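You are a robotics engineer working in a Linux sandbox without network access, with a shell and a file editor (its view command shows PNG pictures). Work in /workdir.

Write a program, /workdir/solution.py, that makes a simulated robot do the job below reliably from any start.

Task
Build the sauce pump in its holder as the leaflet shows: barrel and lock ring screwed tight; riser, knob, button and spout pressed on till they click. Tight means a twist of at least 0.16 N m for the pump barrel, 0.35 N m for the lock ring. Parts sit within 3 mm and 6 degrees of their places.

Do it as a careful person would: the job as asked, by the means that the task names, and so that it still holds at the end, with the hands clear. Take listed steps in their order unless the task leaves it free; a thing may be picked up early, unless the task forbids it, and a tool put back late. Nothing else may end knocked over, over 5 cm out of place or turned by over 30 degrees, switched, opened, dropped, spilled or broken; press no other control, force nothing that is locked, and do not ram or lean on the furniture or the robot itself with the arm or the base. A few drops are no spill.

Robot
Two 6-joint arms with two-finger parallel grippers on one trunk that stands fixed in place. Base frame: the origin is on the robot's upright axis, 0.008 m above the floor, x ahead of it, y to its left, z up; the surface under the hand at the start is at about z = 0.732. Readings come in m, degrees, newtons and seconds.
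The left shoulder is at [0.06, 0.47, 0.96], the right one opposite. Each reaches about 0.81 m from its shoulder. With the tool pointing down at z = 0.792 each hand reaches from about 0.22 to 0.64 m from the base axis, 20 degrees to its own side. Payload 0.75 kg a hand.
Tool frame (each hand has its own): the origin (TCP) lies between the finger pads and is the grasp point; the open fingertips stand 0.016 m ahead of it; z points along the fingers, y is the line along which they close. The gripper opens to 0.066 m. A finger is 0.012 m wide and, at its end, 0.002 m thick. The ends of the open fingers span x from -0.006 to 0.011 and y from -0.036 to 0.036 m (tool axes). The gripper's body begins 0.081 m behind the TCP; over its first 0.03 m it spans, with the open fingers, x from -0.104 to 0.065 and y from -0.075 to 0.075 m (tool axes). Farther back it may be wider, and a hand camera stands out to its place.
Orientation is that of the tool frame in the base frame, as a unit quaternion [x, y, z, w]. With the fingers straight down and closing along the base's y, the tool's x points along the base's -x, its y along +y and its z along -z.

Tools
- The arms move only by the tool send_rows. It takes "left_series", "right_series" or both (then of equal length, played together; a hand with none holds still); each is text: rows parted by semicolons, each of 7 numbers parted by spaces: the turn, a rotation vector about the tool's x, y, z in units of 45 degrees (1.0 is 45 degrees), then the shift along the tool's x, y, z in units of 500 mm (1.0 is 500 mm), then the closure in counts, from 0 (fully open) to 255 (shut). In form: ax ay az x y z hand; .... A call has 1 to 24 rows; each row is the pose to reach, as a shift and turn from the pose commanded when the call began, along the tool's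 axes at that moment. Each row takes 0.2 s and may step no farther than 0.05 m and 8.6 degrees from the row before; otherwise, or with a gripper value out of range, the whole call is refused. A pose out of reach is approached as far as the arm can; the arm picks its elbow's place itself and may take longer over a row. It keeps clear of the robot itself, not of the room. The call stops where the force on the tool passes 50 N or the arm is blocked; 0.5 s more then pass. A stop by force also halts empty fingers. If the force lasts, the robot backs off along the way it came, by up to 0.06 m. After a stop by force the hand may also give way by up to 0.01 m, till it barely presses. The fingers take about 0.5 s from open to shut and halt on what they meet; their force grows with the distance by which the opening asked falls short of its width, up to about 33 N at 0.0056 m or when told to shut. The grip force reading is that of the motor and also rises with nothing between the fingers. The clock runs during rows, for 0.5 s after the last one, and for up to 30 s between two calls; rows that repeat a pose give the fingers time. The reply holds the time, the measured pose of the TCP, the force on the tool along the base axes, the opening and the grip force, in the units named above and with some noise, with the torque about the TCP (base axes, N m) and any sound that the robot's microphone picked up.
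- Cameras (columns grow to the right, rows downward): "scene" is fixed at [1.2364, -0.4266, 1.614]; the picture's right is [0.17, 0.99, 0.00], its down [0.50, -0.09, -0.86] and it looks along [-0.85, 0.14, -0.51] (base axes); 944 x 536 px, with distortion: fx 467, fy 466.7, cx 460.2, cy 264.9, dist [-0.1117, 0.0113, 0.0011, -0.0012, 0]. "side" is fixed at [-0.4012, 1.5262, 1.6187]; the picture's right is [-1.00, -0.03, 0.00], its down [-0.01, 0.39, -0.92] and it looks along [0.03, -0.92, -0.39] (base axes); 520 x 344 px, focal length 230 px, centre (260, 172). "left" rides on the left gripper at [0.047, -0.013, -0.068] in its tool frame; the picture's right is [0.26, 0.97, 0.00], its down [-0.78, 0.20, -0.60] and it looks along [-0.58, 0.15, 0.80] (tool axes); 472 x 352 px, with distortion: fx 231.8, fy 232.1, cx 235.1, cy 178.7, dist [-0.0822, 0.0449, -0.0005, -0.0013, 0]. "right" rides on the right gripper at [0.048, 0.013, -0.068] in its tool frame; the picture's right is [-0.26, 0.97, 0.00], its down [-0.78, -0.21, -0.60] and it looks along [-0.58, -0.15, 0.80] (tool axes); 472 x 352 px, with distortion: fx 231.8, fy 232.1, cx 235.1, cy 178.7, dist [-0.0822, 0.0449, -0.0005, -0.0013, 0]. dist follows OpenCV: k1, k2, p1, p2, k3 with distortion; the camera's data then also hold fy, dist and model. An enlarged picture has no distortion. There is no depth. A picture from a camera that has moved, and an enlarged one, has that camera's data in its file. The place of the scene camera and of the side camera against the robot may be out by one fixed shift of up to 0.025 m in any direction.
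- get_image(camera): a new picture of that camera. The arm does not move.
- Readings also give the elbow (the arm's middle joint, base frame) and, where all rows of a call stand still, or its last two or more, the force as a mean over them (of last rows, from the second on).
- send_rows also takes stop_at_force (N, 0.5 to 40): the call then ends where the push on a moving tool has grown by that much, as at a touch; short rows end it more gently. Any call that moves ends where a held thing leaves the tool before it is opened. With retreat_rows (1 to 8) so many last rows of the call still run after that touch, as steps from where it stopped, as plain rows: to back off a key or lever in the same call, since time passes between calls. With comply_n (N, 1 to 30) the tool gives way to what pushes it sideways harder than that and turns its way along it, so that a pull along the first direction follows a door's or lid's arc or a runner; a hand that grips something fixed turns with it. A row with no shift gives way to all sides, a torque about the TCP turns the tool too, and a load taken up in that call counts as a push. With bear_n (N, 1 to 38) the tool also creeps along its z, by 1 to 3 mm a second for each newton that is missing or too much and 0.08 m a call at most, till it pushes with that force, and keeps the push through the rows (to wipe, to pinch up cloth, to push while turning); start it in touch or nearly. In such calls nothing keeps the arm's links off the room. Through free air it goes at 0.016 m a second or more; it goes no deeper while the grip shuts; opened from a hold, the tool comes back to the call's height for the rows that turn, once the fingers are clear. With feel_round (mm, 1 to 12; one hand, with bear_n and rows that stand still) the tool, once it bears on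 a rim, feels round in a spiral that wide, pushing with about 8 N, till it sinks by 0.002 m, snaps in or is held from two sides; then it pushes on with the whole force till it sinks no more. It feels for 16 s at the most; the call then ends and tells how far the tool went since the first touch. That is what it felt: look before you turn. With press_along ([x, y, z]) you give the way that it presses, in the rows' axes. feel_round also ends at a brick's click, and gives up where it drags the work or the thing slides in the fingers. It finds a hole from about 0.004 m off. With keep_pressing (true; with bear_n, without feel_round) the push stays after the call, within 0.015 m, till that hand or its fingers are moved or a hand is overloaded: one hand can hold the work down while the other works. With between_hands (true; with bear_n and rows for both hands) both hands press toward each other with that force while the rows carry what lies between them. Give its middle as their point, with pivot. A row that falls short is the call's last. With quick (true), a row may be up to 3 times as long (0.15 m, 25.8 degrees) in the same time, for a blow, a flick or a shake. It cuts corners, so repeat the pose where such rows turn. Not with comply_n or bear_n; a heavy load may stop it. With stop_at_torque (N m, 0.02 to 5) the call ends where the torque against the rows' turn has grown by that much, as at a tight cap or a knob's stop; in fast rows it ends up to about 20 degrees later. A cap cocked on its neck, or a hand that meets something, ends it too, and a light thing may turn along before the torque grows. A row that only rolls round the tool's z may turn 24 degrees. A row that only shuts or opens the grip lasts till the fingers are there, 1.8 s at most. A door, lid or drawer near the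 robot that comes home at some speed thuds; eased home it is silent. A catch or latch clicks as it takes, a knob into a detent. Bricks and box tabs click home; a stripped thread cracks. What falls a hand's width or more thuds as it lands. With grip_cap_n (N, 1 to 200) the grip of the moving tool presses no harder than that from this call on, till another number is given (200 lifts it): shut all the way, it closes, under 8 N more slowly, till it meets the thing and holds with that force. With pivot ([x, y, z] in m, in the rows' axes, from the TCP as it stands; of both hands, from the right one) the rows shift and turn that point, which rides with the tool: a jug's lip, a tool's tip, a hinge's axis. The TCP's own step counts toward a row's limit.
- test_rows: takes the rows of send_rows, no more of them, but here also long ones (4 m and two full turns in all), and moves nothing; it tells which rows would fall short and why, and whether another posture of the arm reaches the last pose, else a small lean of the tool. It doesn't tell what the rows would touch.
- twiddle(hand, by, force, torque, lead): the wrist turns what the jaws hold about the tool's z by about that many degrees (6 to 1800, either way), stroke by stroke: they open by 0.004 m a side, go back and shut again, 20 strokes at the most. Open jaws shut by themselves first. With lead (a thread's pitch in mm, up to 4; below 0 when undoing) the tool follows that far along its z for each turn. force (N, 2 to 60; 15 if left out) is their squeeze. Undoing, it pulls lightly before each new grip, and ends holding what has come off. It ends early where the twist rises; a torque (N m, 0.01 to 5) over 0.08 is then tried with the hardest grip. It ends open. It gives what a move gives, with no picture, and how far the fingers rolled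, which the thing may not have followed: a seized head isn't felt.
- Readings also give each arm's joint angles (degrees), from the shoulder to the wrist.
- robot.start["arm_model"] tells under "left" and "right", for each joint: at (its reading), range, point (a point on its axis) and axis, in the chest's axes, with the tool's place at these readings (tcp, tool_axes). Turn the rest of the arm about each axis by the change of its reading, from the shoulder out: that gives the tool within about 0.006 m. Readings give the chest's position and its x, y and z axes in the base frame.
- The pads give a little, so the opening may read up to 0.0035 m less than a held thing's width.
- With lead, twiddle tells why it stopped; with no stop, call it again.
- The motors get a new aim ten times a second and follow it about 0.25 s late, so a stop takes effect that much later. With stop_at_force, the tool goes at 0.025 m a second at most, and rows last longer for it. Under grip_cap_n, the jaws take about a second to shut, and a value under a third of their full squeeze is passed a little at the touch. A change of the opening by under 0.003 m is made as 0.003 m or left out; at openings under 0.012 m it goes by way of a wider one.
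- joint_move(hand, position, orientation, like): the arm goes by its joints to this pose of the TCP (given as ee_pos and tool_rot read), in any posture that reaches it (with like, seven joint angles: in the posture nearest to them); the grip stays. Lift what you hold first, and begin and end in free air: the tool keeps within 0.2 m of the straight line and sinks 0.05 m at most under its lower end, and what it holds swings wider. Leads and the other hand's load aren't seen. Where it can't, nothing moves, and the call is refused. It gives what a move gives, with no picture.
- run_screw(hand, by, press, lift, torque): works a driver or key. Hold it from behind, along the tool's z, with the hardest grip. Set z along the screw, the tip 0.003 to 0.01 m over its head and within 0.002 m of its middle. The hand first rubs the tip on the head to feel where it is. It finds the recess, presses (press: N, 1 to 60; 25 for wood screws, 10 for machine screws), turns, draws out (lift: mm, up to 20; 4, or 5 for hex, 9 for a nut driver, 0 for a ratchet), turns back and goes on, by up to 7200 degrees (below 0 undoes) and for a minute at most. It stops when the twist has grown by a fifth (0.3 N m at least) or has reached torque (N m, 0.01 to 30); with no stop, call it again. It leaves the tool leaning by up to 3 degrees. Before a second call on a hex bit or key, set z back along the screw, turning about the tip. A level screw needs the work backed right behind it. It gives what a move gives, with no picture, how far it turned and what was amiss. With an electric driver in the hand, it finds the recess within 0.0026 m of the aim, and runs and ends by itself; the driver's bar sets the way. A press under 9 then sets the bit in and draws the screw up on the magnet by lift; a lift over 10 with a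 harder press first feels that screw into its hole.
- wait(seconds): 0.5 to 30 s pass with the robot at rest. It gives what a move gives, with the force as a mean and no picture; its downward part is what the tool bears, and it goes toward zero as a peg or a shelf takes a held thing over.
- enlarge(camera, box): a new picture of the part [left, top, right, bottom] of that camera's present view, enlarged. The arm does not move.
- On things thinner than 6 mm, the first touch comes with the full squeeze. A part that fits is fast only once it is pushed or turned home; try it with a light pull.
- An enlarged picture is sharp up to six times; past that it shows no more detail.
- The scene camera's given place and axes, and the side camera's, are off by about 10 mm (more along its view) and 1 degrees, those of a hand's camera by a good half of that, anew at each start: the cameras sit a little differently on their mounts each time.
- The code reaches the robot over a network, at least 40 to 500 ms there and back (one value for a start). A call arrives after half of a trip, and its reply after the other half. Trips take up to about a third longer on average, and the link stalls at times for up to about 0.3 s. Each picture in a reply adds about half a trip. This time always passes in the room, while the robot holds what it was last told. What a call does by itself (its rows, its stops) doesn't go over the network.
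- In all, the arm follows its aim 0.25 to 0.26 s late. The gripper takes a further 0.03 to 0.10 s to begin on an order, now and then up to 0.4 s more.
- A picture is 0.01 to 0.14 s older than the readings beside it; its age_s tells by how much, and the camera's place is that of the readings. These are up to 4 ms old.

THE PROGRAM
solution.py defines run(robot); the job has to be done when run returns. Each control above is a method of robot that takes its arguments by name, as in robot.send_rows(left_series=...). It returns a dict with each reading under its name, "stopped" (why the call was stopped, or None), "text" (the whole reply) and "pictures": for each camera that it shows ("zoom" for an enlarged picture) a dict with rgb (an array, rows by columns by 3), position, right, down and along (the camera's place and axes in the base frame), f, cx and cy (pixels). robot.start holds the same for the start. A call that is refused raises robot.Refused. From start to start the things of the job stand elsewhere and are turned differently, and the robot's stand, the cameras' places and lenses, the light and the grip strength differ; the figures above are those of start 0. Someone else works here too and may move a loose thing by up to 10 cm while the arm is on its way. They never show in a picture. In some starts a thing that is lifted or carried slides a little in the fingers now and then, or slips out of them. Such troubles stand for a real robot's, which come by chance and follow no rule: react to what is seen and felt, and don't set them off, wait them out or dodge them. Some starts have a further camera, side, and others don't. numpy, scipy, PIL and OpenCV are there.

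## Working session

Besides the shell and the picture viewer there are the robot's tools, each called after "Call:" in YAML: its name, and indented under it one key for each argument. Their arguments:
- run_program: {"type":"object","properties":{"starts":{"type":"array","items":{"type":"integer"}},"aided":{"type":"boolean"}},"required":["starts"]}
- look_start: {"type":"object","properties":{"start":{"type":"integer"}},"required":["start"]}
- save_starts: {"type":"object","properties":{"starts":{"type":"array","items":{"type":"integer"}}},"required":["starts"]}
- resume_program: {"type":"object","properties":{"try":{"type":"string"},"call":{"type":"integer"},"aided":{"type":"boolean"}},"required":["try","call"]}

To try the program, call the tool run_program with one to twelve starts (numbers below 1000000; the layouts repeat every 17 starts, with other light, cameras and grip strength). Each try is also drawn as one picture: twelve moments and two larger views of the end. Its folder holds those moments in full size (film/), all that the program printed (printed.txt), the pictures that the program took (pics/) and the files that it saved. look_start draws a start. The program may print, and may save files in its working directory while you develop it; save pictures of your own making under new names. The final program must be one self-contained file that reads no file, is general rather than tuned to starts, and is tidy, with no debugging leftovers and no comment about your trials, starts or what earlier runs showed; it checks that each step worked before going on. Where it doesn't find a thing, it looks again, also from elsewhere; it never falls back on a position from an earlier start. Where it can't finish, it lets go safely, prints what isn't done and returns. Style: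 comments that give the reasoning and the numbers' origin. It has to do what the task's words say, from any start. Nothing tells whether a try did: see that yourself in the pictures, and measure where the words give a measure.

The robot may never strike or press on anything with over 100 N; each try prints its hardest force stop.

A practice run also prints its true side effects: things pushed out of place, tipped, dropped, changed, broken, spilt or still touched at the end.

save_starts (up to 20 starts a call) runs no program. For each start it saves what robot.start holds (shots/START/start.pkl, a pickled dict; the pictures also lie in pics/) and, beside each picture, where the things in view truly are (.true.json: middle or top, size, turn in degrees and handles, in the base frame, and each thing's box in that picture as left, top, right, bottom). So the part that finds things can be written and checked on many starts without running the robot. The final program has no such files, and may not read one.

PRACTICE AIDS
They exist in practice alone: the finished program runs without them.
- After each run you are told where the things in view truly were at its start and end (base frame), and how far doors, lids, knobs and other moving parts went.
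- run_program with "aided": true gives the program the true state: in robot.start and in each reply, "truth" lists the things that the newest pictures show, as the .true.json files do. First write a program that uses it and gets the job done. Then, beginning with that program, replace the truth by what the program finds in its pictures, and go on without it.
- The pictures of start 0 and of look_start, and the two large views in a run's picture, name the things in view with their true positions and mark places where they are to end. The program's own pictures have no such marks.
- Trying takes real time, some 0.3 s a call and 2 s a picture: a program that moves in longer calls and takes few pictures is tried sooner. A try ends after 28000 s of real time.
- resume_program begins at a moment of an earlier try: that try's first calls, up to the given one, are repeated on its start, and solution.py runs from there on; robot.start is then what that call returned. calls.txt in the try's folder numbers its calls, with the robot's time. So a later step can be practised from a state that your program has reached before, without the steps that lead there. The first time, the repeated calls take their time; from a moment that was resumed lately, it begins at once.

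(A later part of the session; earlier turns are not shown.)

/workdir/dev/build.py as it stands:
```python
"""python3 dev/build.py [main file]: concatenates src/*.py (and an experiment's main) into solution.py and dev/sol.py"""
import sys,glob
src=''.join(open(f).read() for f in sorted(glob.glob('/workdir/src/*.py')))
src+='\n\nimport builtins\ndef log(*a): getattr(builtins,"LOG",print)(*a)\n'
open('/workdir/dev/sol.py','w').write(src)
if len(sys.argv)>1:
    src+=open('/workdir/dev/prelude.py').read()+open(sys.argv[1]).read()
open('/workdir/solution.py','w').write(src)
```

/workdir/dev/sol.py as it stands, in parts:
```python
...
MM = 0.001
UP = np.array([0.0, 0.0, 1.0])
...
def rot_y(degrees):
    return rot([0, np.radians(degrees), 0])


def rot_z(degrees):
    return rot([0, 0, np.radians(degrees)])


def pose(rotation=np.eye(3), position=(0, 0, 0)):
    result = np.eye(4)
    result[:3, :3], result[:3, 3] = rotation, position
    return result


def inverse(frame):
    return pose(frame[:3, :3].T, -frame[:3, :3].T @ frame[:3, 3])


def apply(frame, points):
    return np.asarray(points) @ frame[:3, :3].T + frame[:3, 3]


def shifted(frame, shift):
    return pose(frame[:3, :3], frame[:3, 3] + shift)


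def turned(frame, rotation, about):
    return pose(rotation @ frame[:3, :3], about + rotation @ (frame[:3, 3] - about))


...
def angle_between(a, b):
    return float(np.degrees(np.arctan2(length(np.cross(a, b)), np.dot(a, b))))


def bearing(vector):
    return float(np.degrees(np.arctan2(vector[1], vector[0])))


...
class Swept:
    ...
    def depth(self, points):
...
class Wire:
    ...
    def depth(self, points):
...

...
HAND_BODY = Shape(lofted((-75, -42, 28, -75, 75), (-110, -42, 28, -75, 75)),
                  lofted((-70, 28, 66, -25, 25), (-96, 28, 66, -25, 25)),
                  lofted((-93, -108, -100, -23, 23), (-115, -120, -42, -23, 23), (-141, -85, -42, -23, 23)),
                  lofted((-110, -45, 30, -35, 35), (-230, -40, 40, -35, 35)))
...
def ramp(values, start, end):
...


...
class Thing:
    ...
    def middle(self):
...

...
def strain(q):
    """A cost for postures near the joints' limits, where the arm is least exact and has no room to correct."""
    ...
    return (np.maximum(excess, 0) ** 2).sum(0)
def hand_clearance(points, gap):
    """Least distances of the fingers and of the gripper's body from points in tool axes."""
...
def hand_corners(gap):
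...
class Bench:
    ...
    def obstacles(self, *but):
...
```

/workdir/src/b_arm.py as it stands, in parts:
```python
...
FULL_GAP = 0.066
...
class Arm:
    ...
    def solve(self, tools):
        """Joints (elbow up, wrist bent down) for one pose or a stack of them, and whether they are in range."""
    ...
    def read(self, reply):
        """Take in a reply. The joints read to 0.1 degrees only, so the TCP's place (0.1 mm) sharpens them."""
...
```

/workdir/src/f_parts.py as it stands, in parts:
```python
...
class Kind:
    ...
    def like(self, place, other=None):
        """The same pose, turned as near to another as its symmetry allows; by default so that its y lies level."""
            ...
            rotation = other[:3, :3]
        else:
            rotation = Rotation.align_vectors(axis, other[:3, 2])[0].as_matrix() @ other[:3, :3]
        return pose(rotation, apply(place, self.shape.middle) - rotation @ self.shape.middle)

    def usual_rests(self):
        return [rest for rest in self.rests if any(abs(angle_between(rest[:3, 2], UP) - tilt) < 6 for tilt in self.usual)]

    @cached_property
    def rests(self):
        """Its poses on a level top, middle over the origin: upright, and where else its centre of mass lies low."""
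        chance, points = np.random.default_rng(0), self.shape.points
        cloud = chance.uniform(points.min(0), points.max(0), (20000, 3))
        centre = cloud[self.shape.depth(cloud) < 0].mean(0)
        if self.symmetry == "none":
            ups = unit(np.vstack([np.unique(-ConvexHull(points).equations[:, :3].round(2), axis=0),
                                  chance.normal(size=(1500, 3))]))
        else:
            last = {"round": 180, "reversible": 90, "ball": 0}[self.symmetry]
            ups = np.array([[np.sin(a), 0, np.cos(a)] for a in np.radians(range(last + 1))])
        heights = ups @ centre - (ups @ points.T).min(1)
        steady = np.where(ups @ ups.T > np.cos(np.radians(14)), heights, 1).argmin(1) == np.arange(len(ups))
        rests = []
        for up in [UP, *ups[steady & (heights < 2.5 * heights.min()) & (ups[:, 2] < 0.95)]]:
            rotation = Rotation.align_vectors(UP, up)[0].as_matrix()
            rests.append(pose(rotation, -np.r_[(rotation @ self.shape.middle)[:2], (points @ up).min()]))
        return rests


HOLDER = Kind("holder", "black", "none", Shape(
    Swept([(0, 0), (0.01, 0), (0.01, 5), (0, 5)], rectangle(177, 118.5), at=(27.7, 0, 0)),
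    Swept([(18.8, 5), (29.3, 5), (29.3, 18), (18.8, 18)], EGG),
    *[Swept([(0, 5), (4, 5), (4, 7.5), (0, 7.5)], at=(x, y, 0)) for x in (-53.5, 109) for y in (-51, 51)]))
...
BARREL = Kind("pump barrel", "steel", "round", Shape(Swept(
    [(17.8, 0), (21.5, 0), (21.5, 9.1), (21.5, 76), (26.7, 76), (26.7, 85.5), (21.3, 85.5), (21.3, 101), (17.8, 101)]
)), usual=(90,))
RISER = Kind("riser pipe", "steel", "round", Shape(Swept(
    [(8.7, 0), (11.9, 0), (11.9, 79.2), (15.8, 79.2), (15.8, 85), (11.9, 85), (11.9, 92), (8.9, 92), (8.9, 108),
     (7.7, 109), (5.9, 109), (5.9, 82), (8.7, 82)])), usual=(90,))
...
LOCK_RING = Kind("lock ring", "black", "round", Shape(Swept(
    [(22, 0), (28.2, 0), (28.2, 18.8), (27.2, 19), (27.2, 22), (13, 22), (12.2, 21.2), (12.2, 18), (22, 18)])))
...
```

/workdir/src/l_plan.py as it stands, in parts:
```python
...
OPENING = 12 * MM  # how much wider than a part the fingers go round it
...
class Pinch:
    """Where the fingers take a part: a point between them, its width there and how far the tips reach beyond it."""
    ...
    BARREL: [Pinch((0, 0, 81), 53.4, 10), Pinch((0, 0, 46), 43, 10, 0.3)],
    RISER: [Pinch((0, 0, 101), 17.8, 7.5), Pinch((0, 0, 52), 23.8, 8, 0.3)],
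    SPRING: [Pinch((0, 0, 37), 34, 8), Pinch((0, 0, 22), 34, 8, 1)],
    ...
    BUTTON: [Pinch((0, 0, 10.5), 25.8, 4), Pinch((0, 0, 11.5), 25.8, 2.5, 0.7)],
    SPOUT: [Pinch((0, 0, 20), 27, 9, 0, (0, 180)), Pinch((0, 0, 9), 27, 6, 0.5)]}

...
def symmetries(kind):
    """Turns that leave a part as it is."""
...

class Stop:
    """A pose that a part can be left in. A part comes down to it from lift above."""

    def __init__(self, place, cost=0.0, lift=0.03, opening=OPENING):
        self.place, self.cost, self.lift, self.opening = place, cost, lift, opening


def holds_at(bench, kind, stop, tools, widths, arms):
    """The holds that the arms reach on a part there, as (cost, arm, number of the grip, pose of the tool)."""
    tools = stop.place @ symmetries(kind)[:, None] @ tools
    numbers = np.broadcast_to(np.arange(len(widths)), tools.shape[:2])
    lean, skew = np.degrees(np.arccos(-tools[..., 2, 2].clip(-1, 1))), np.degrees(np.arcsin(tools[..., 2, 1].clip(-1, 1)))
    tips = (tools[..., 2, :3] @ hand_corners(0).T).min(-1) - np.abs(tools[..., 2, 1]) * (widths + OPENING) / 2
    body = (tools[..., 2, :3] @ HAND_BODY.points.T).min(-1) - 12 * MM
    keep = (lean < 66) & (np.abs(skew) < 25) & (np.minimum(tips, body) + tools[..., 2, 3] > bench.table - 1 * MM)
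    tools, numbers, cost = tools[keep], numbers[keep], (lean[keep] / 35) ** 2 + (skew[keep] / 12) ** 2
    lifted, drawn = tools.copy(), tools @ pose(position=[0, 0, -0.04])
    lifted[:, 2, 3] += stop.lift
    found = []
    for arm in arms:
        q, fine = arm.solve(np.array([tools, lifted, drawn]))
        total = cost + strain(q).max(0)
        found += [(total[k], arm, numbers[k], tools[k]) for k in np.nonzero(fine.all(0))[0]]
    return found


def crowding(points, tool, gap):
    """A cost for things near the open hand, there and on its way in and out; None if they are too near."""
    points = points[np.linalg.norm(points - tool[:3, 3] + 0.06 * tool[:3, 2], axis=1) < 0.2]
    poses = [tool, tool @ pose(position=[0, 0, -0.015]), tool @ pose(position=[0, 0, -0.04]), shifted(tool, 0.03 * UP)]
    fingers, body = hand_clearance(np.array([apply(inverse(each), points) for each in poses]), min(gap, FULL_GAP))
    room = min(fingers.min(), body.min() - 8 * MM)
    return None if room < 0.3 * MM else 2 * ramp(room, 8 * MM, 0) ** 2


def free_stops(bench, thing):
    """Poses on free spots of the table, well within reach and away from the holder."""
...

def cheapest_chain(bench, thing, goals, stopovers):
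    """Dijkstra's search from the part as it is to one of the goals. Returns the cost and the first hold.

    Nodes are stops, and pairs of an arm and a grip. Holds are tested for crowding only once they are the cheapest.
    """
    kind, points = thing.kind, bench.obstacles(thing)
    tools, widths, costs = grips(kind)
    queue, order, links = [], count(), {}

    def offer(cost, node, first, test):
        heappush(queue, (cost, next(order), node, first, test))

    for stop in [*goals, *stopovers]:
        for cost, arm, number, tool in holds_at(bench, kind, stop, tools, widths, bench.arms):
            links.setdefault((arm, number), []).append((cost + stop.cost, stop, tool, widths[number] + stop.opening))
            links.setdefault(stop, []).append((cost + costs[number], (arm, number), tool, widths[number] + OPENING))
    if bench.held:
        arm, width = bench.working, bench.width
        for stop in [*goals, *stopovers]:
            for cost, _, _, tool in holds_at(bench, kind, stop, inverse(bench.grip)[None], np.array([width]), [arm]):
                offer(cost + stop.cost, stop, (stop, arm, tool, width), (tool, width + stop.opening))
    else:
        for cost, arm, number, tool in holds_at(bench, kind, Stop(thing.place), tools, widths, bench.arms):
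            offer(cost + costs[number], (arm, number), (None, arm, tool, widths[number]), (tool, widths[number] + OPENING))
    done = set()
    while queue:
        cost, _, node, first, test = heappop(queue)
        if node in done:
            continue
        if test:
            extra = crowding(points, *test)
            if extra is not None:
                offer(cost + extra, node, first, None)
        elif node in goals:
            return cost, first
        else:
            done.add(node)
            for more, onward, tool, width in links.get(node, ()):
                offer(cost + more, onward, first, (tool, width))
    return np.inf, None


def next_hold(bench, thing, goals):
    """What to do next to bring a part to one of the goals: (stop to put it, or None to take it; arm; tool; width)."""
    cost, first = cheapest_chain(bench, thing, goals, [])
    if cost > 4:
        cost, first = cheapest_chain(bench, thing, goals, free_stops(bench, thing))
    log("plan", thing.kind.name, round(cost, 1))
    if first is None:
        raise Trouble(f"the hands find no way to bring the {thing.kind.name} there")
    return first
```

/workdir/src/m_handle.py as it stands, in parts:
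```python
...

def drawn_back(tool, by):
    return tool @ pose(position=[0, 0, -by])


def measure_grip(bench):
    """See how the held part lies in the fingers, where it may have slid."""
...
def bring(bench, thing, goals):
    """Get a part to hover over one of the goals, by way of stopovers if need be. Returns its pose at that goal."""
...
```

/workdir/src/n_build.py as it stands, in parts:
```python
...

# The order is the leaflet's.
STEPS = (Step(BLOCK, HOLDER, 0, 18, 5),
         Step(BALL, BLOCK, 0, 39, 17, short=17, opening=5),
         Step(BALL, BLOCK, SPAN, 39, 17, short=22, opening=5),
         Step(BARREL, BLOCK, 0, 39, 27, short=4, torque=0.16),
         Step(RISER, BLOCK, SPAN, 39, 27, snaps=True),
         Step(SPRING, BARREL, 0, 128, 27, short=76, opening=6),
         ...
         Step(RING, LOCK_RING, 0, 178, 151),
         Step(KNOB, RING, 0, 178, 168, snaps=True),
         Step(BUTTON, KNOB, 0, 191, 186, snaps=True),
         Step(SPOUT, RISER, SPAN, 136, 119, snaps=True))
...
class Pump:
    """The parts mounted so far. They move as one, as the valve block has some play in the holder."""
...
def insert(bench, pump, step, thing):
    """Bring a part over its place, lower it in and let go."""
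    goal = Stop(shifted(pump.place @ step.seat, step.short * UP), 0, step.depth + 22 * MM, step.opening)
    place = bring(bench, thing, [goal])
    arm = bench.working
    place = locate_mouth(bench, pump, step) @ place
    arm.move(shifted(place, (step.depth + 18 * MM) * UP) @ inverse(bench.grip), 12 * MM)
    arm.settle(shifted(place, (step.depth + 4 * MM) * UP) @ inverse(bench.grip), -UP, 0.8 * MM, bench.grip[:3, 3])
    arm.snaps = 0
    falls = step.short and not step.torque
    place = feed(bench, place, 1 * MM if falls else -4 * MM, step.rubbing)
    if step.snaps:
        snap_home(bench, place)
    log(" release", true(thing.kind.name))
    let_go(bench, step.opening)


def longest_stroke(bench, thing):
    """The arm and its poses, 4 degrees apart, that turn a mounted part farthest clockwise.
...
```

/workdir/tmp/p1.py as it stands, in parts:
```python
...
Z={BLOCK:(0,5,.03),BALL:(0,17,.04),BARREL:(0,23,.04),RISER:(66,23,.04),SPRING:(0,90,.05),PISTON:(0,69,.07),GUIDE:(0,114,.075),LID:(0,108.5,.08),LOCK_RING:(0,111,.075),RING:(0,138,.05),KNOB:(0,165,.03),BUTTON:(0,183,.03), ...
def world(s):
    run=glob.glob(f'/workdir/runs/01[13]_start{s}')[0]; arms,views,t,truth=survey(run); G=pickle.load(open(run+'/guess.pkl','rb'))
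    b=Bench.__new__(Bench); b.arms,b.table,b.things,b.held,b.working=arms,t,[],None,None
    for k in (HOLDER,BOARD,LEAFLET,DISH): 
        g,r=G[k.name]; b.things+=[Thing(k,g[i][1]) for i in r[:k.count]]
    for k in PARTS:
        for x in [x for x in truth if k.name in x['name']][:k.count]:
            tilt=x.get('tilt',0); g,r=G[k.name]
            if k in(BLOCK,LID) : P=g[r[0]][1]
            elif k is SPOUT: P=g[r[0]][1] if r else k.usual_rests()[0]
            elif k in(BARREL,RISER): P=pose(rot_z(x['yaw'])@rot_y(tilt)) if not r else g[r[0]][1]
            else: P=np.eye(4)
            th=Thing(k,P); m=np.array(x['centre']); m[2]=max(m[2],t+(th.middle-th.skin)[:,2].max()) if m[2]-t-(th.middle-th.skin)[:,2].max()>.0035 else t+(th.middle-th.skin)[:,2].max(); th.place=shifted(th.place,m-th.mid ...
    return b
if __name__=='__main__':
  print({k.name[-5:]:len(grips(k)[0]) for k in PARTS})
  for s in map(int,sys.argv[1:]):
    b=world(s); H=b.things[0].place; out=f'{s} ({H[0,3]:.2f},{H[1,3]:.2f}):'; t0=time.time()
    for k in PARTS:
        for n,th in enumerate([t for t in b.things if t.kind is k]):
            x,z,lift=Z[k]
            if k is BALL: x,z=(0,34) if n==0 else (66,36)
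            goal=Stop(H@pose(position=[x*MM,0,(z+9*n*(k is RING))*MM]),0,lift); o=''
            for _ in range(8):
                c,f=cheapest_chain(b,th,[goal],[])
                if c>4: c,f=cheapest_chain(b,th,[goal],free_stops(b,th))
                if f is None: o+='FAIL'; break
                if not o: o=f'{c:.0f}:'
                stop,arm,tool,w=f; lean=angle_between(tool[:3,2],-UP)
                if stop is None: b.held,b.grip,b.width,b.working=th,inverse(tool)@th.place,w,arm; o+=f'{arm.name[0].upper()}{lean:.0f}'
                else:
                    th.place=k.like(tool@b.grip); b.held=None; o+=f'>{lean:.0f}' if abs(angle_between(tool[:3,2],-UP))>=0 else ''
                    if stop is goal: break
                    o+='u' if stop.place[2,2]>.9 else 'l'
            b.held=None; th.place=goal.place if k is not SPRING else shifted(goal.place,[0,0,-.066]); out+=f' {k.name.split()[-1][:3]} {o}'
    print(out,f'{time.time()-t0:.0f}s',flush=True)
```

```bash
cd /workdir && python3 - <<'E'
p='src/f_parts.py'; s=open(p).read()
s=s.replace('''    @cached_property
    def rests(self):
        """Its poses on a level top, middle over the origin: upright, and where else its centre of mass lies low."""
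        chance, points = np.random.default_rng(0), self.shape.points
        cloud = chance.uniform(points.min(0), points.max(0), (20000, 3))
        centre = cloud[self.shape.depth(cloud) < 0].mean(0)
''','''    @cached_property
    def centre(self):
        """Its centre of mass."""
        cloud = np.random.default_rng(0).uniform(self.shape.points.min(0), self.shape.points.max(0), (20000, 3))
        return cloud[self.shape.depth(cloud) < 0].mean(0)

    def leanings(self, rest):
        """A rest, and poses on the edge of its foot from which it safely falls back into that rest."""
        def tipped(heading, tilt):
            place = turned(rest, rot_z(heading) @ rot_y(tilt) @ rot_z(-heading), apply(rest, self.centre))
            return shifted(place, -apply(place, self.shape.points)[:, 2].min() * UP)

        found = [rest]
        for heading in bearing(rest[:3, 0] if abs(rest[2, 0]) < 0.7 else rest[:3, 2]) + np.arange(0, 360, 90):
            rises = np.diff([apply(tipped(heading, tilt), self.centre)[2] for tilt in range(3, 49, 3)]) > 0.02 * MM
            tilt = 0.55 * (3 + 3 * np.argmin([*rises, False]))
            found += [tipped(heading, tilt)] if tilt > 12 else []
        return found

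    @cached_property
    def rests(self):
        """Its poses on a level top, middle over the origin: upright, and where else its centre of mass lies low."""
        chance, points = np.random.default_rng(0), self.shape.points
''')
s=s.replace("heights = ups @ centre - (ups","heights = ups @ self.centre - (ups")
open(p,'w').write(s)

p='src/l_plan.py'; s=open(p).read()
s=s.replace("Pinch((0, 0, 52), 23.8, 8, 0.3)]","Pinch((0, 0, 52), 23.8, 9, 0.3)]")
s=s.replace("SPOUT: [Pinch((0, 0, 20), 27, 9, 0, (0, 180)), Pinch((0, 0, 9), 27, 6, 0.5)]}","SPOUT: [Pinch((0, 0, 20), 27, 9), Pinch((0, 0, 9), 27, 6, 0.5)]}")
old=s[s.index("class Stop:"):s.index("def crowding(")]
new='''class Stop:
    """A pose that a part can be let go in, and the rest that it then takes. It comes down from lift above."""

    def __init__(self, place, cost=0.0, lift=0.025, opening=OPENING, rest=None):
        self.place, self.cost, self.lift, self.opening, self.rest = place, cost, lift, opening, rest


def drawn_back(tool, by):
    return tool @ pose(position=[0, 0, -by])


def holds_at(bench, kind, stop, tools, widths, arms):
    """The holds that the arms reach on a part there, as (cost, arm, number of the grip, pose of the tool)."""
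    tools = stop.place @ symmetries(kind)[:, None] @ tools
    numbers = np.broadcast_to(np.arange(len(widths)), tools.shape[:2])
    lean, skew = np.degrees(np.arccos(-tools[..., 2, 2].clip(-1, 1))), np.degrees(np.arcsin(tools[..., 2, 1].clip(-1, 1)))
    keep = (lean < 66) & (np.abs(skew) < 25)
    tools, numbers, cost = tools[keep], numbers[keep], (lean[keep] / 35) ** 2 + (skew[keep] / 12) ** 2
    tips = (tools[:, 2, :3] @ hand_corners(0).T).min(-1) - np.abs(tools[:, 2, 1]) * (widths[numbers] + OPENING) / 2
    body = (tools[:, 2, :3] @ HAND_BODY.points.T).min(-1) - 8 * MM
    room = np.minimum(tips, body) + tools[:, 2, 3] - bench.table
    # A part held far from its centre of mass swings round between the pads.
    lever = np.cross(apply(stop.place, kind.centre) - tools[:, :3, 3] - 8 * MM * tools[:, :3, 2], tools[:, :3, 1])[:, 2]
    cost += 3 * ramp(room, 1.5 * MM, -2 * MM) ** 2 + (lever / (28 * MM)) ** 2
    tools, numbers, cost = (column[room > -2 * MM] for column in (tools, numbers, cost))
    lifted = tools.copy()
    lifted[:, 2, 3] += stop.lift
    found = []
    for arm in arms:
        q, fine = arm.solve(np.array([tools, lifted, drawn_back(tools, 0.04)]))
        total = cost + strain(q).max(0)
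        found += [(total[k], arm, numbers[k], tools[k]) for k in np.nonzero(fine.all(0))[0]]
    return found


'''
s=s.replace(old,new)
old=s[s.index("def crowding("):s.index("def cheapest_chain(")]
new='''def crowding(points, tool, width, opening):
    """A cost for things near the hand, shut there and open on its way in and out; None if they are too near."""
    points = points[np.linalg.norm(points - tool[:3, 3] + 0.06 * tool[:3, 2], axis=1) < 0.2]
    wide, room = min(width + opening, FULL_GAP), 1
    for each, gap in ((tool, wide), (tool, width), (drawn_back(tool, 0.015), wide), (drawn_back(tool, 0.04), wide),
                      (shifted(tool, 0.03 * UP), width)):
        fingers, body = hand_clearance(apply(inverse(each), points), gap)
        room = min(room, fingers, body - 8 * MM)
        if room < 0.3 * MM:
            return None
    return 2 * ramp(room, 8 * MM, 0) ** 2


def free_stops(bench, thing, rests):
    """Stops on free spots of the table, well within reach and away from the holder."""
    spots = np.array([(x, y) for x in np.arange(0.27, 0.62, 0.015) for y in np.arange(-0.42, 0.43, 0.015)])
    room = cKDTree(bench.obstacles(thing)[:, :2]).query(spots)[0]
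    # The table's front edge is at x = 0.24 at the most, and the pump's lid will overhang the holder.
    holder = next(other for other in bench.things if other.kind is HOLDER)
    room = np.min([room, spots[:, 0] - 0.21, np.linalg.norm(spots - holder.middle[:2], axis=1) - 0.095], axis=0)
    stops = []
    for rest in rests:
        spare = room - np.linalg.norm(apply(rest, thing.shape.points)[:, :2], axis=1).max()
        merit = np.where(spare > 12 * MM, np.minimum(spare, 0.06) - 0.05 * np.abs(spots[:, 1]) - 0.1 * spots[:, 0], -1)
        plain = thing.kind.symmetry != "none" and abs(rest[2, 2]) > 0.99
        leanings = thing.kind.leanings(rest)[:2 if plain else None]
        for _ in range(7):
            k = merit.argmax()
            if merit[k] == -1:
                break
            merit[np.linalg.norm(spots - spots[k], axis=1) < 0.07] = -1
            # Each further hold is a risk, and what lies on its side may roll.
            cost = 3 + 2 * ramp(spare[k], 0.05, 0) + 1.5 * (rest[2, 2] < 0.99)
            for leaning in leanings:
                for yaw in [0] if plain and leaning is rest else range(0, 360, 30):
                    spot = pose(rot_z(yaw), [*spots[k], bench.table])
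                    stops.append(Stop(spot @ leaning, cost + 0.5 * (leaning is not rest), rest=spot @ rest))
    return stops


'''
s=s.replace(old,new)
s=s.replace("stop, tool, widths[number] + stop.opening))","stop, tool, widths[number], stop.opening))")
s=s.replace("(arm, number), tool, widths[number] + OPENING))","(arm, number), tool, widths[number], OPENING))")
s=s.replace("(tool, width + stop.opening))","(tool, width, stop.opening))").replace("(tool, widths[number] + OPENING))","(tool, widths[number], OPENING))")
s=s.replace('''            for more, onward, tool, width in links.get(node, ()):
                offer(cost + more, onward, first, (tool, width))''','''            for more, onward, *test in links.get(node, ()):
                if onward not in done:
                    offer(cost + more, onward, first, test)''')
s=s.replace("free_stops(bench, thing))","free_stops(bench, thing, thing.kind.rests))")
open(p,'w').write(s)
p='src/m_handle.py'; s=open(p).read()
s=s.replace('''def drawn_back(tool, by):
    return tool @ pose(position=[0, 0, -by])


''','')
open(p,'w').write(s)
p='src/n_build.py'; s=open(p).read()
s=s.replace("178, 168, snaps","178, 167, snaps").replace("191, 186, snaps","190, 185, snaps")
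s=s.replace('''

# The order is the leaflet's.''','''
    def goal(self, pump):
        return Stop(shifted(pump.place @ self.seat, self.short * UP), 0, self.depth + 22 * MM, self.opening)


# The order is the leaflet's.''')
s=s.replace('''    goal = Stop(shifted(pump.place @ step.seat, step.short * UP), 0, step.depth + 22 * MM, step.opening)
    place = bring(bench, thing, [goal])''','''    place = bring(bench, thing, [step.goal(pump)])''')
open(p,'w').write(s)
p='tmp/p1.py'; s=open(p).read()
s=s[:s.index("if __name__")].replace(s[s.index("Z={"):s.index("def world")],"")+'''if __name__=='__main__':
  for s in map(int,sys.argv[1:]):
    b=world(s); pump=Pump(b.things[0]); H=pump.place; out=f'{s} ({H[0,3]:.2f},{H[1,3]:.2f}):'; t0=time.time()
    for st in STEPS:
            k=st.kind; th=next(t for t in b.things if t.kind is k and t not in pump.parts); goal=st.goal(pump); o=''
            for _ in range(8):
                c,f=cheapest_chain(b,th,[goal],[])
                if c>4: c,f=cheapest_chain(b,th,[goal],free_stops(b,th,k.rests))
                if f is None: o+='FAIL'; c0=99; break
                if not o: o=f'{c:.0f}:'; c0=c
                stop,arm,tool,w=f; lean=angle_between(tool[:3,2],-UP)
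                if stop is None: b.held,b.grip,b.width,b.working=th,inverse(tool)@th.place,w,arm; o+=f'{arm.name[0].upper()}{lean:.0f}'
                else:
                    b.held=None; o+=f'>{lean:.0f}'
                    if stop is goal: break
                    th.place=k.like(stop.rest); o+=('u' if stop.rest[2,2]>.9 else 'l')+("'" if abs(stop.rest-stop.place).max()>1e-6 else '')
            b.held=None; th.place=pump.place@st.seat; pump.parts.append(th)
            if c0>4.5 or k in(BARREL,RISER): out+=f' {k.name.split()[0 if k is LOCK_RING else -1][:4]} {o}'
            if st.torque:
                try: a,T=longest_stroke(b,th); out+=f' [{a.name[0]}{angle_between(T[0][:3,2],-UP):.0f} {4*len(T)}]'
                except Trouble: out+=' [NOTURN]'
    print(out,f'{time.time()-t0:.0f}s',flush=True)
'''
open(p,'w').write(s)
E
python3 dev/build.py; export OMP_NUM_THREADS=1 OPENBLAS_NUM_THREADS=1; (python3 tmp/p1.py 17 18 19 20 21 22 23 24 25 > tmp/o1.txt 2>&1 &  python3 tmp/p1.py 26 27 28 29 30 31 32 33 > tmp/o2.txt 2>&1; wait); cat tmp/o1.txt tmp/o2.txt
```

```text
Traceback (most recent call last):
  File "/workdir/tmp/p1.py", line 37, in <module>
    try: a,T=longest_stroke(b,th); out+=f' [{a.name[0]}{angle_between(T[0][:3,2],-UP):.0f} {4*len(T)}]'
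             ~~~~~~~~~~~~~~^^^^^^
  File "/workdir/dev/sol.py", line 1892, in longest_stroke
    if merit > best[0] and all(crowding(points, tool, FULL_GAP) is not None for tool in tools[run[::4]]):
                           ~~~^^^^^^^^^^^^^^^^^^^^^^^^^^^^^^^^^^^^^^^^^^^^^^^^^^^^^^^^^^^^^^^^^^^^^^^^^^
  File "/workdir/dev/sol.py", line 1892, in <genexpr>
    if merit > best[0] and all(crowding(points, tool, FULL_GAP) is not None for tool in tools[run[::4]]):
                               ~~~~~~~~^^^^^^^^^^^^^^^^^^^^^^^^
TypeError: crowding() missing 1 required positional argument: 'opening'
Traceback (most recent call last):
  File "/workdir/tmp/p1.py", line 37, in <module>
    try: a,T=longest_stroke(b,th); out+=f' [{a.name[0]}{angle_between(T[0][:3,2],-UP):.0f} {4*len(T)}]'
             ~~~~~~~~~~~~~~^^^^^^
  File "/workdir/dev/sol.py", line 1892, in longest_stroke
    if merit > best[0] and all(crowding(points, tool, FULL_GAP) is not None for tool in tools[run[::4]]):
                           ~~~^^^^^^^^^^^^^^^^^^^^^^^^^^^^^^^^^^^^^^^^^^^^^^^^^^^^^^^^^^^^^^^^^^^^^^^^^^
  File "/workdir/dev/sol.py", line 1892, in <genexpr>
    if merit > best[0] and all(crowding(points, tool, FULL_GAP) is not None for tool in tools[run[::4]]):
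                               ~~~~~~~~^^^^^^^^^^^^^^^^^^^^^^^^
TypeError: crowding() missing 1 required positional argument: 'opening'
```

```bash
cd /workdir && ls && wc -l src/*.py
```

```text
dev
pics
runs
shots
solution.py
src
start0
tmp
   100 src/a_geometry.py
   231 src/b_arm.py
    64 src/c_view.py
    91 src/d_calibrate.py
   179 src/e_shapes.py
   131 src/f_parts.py
    20 src/g_gripper.py
   114 src/h_fit.py
   195 src/i_find.py
   143 src/j_bench.py
   140 src/k_search.py
   187 src/l_plan.py
   158 src/m_handle.py
   208 src/n_build.py
  1961 total
```

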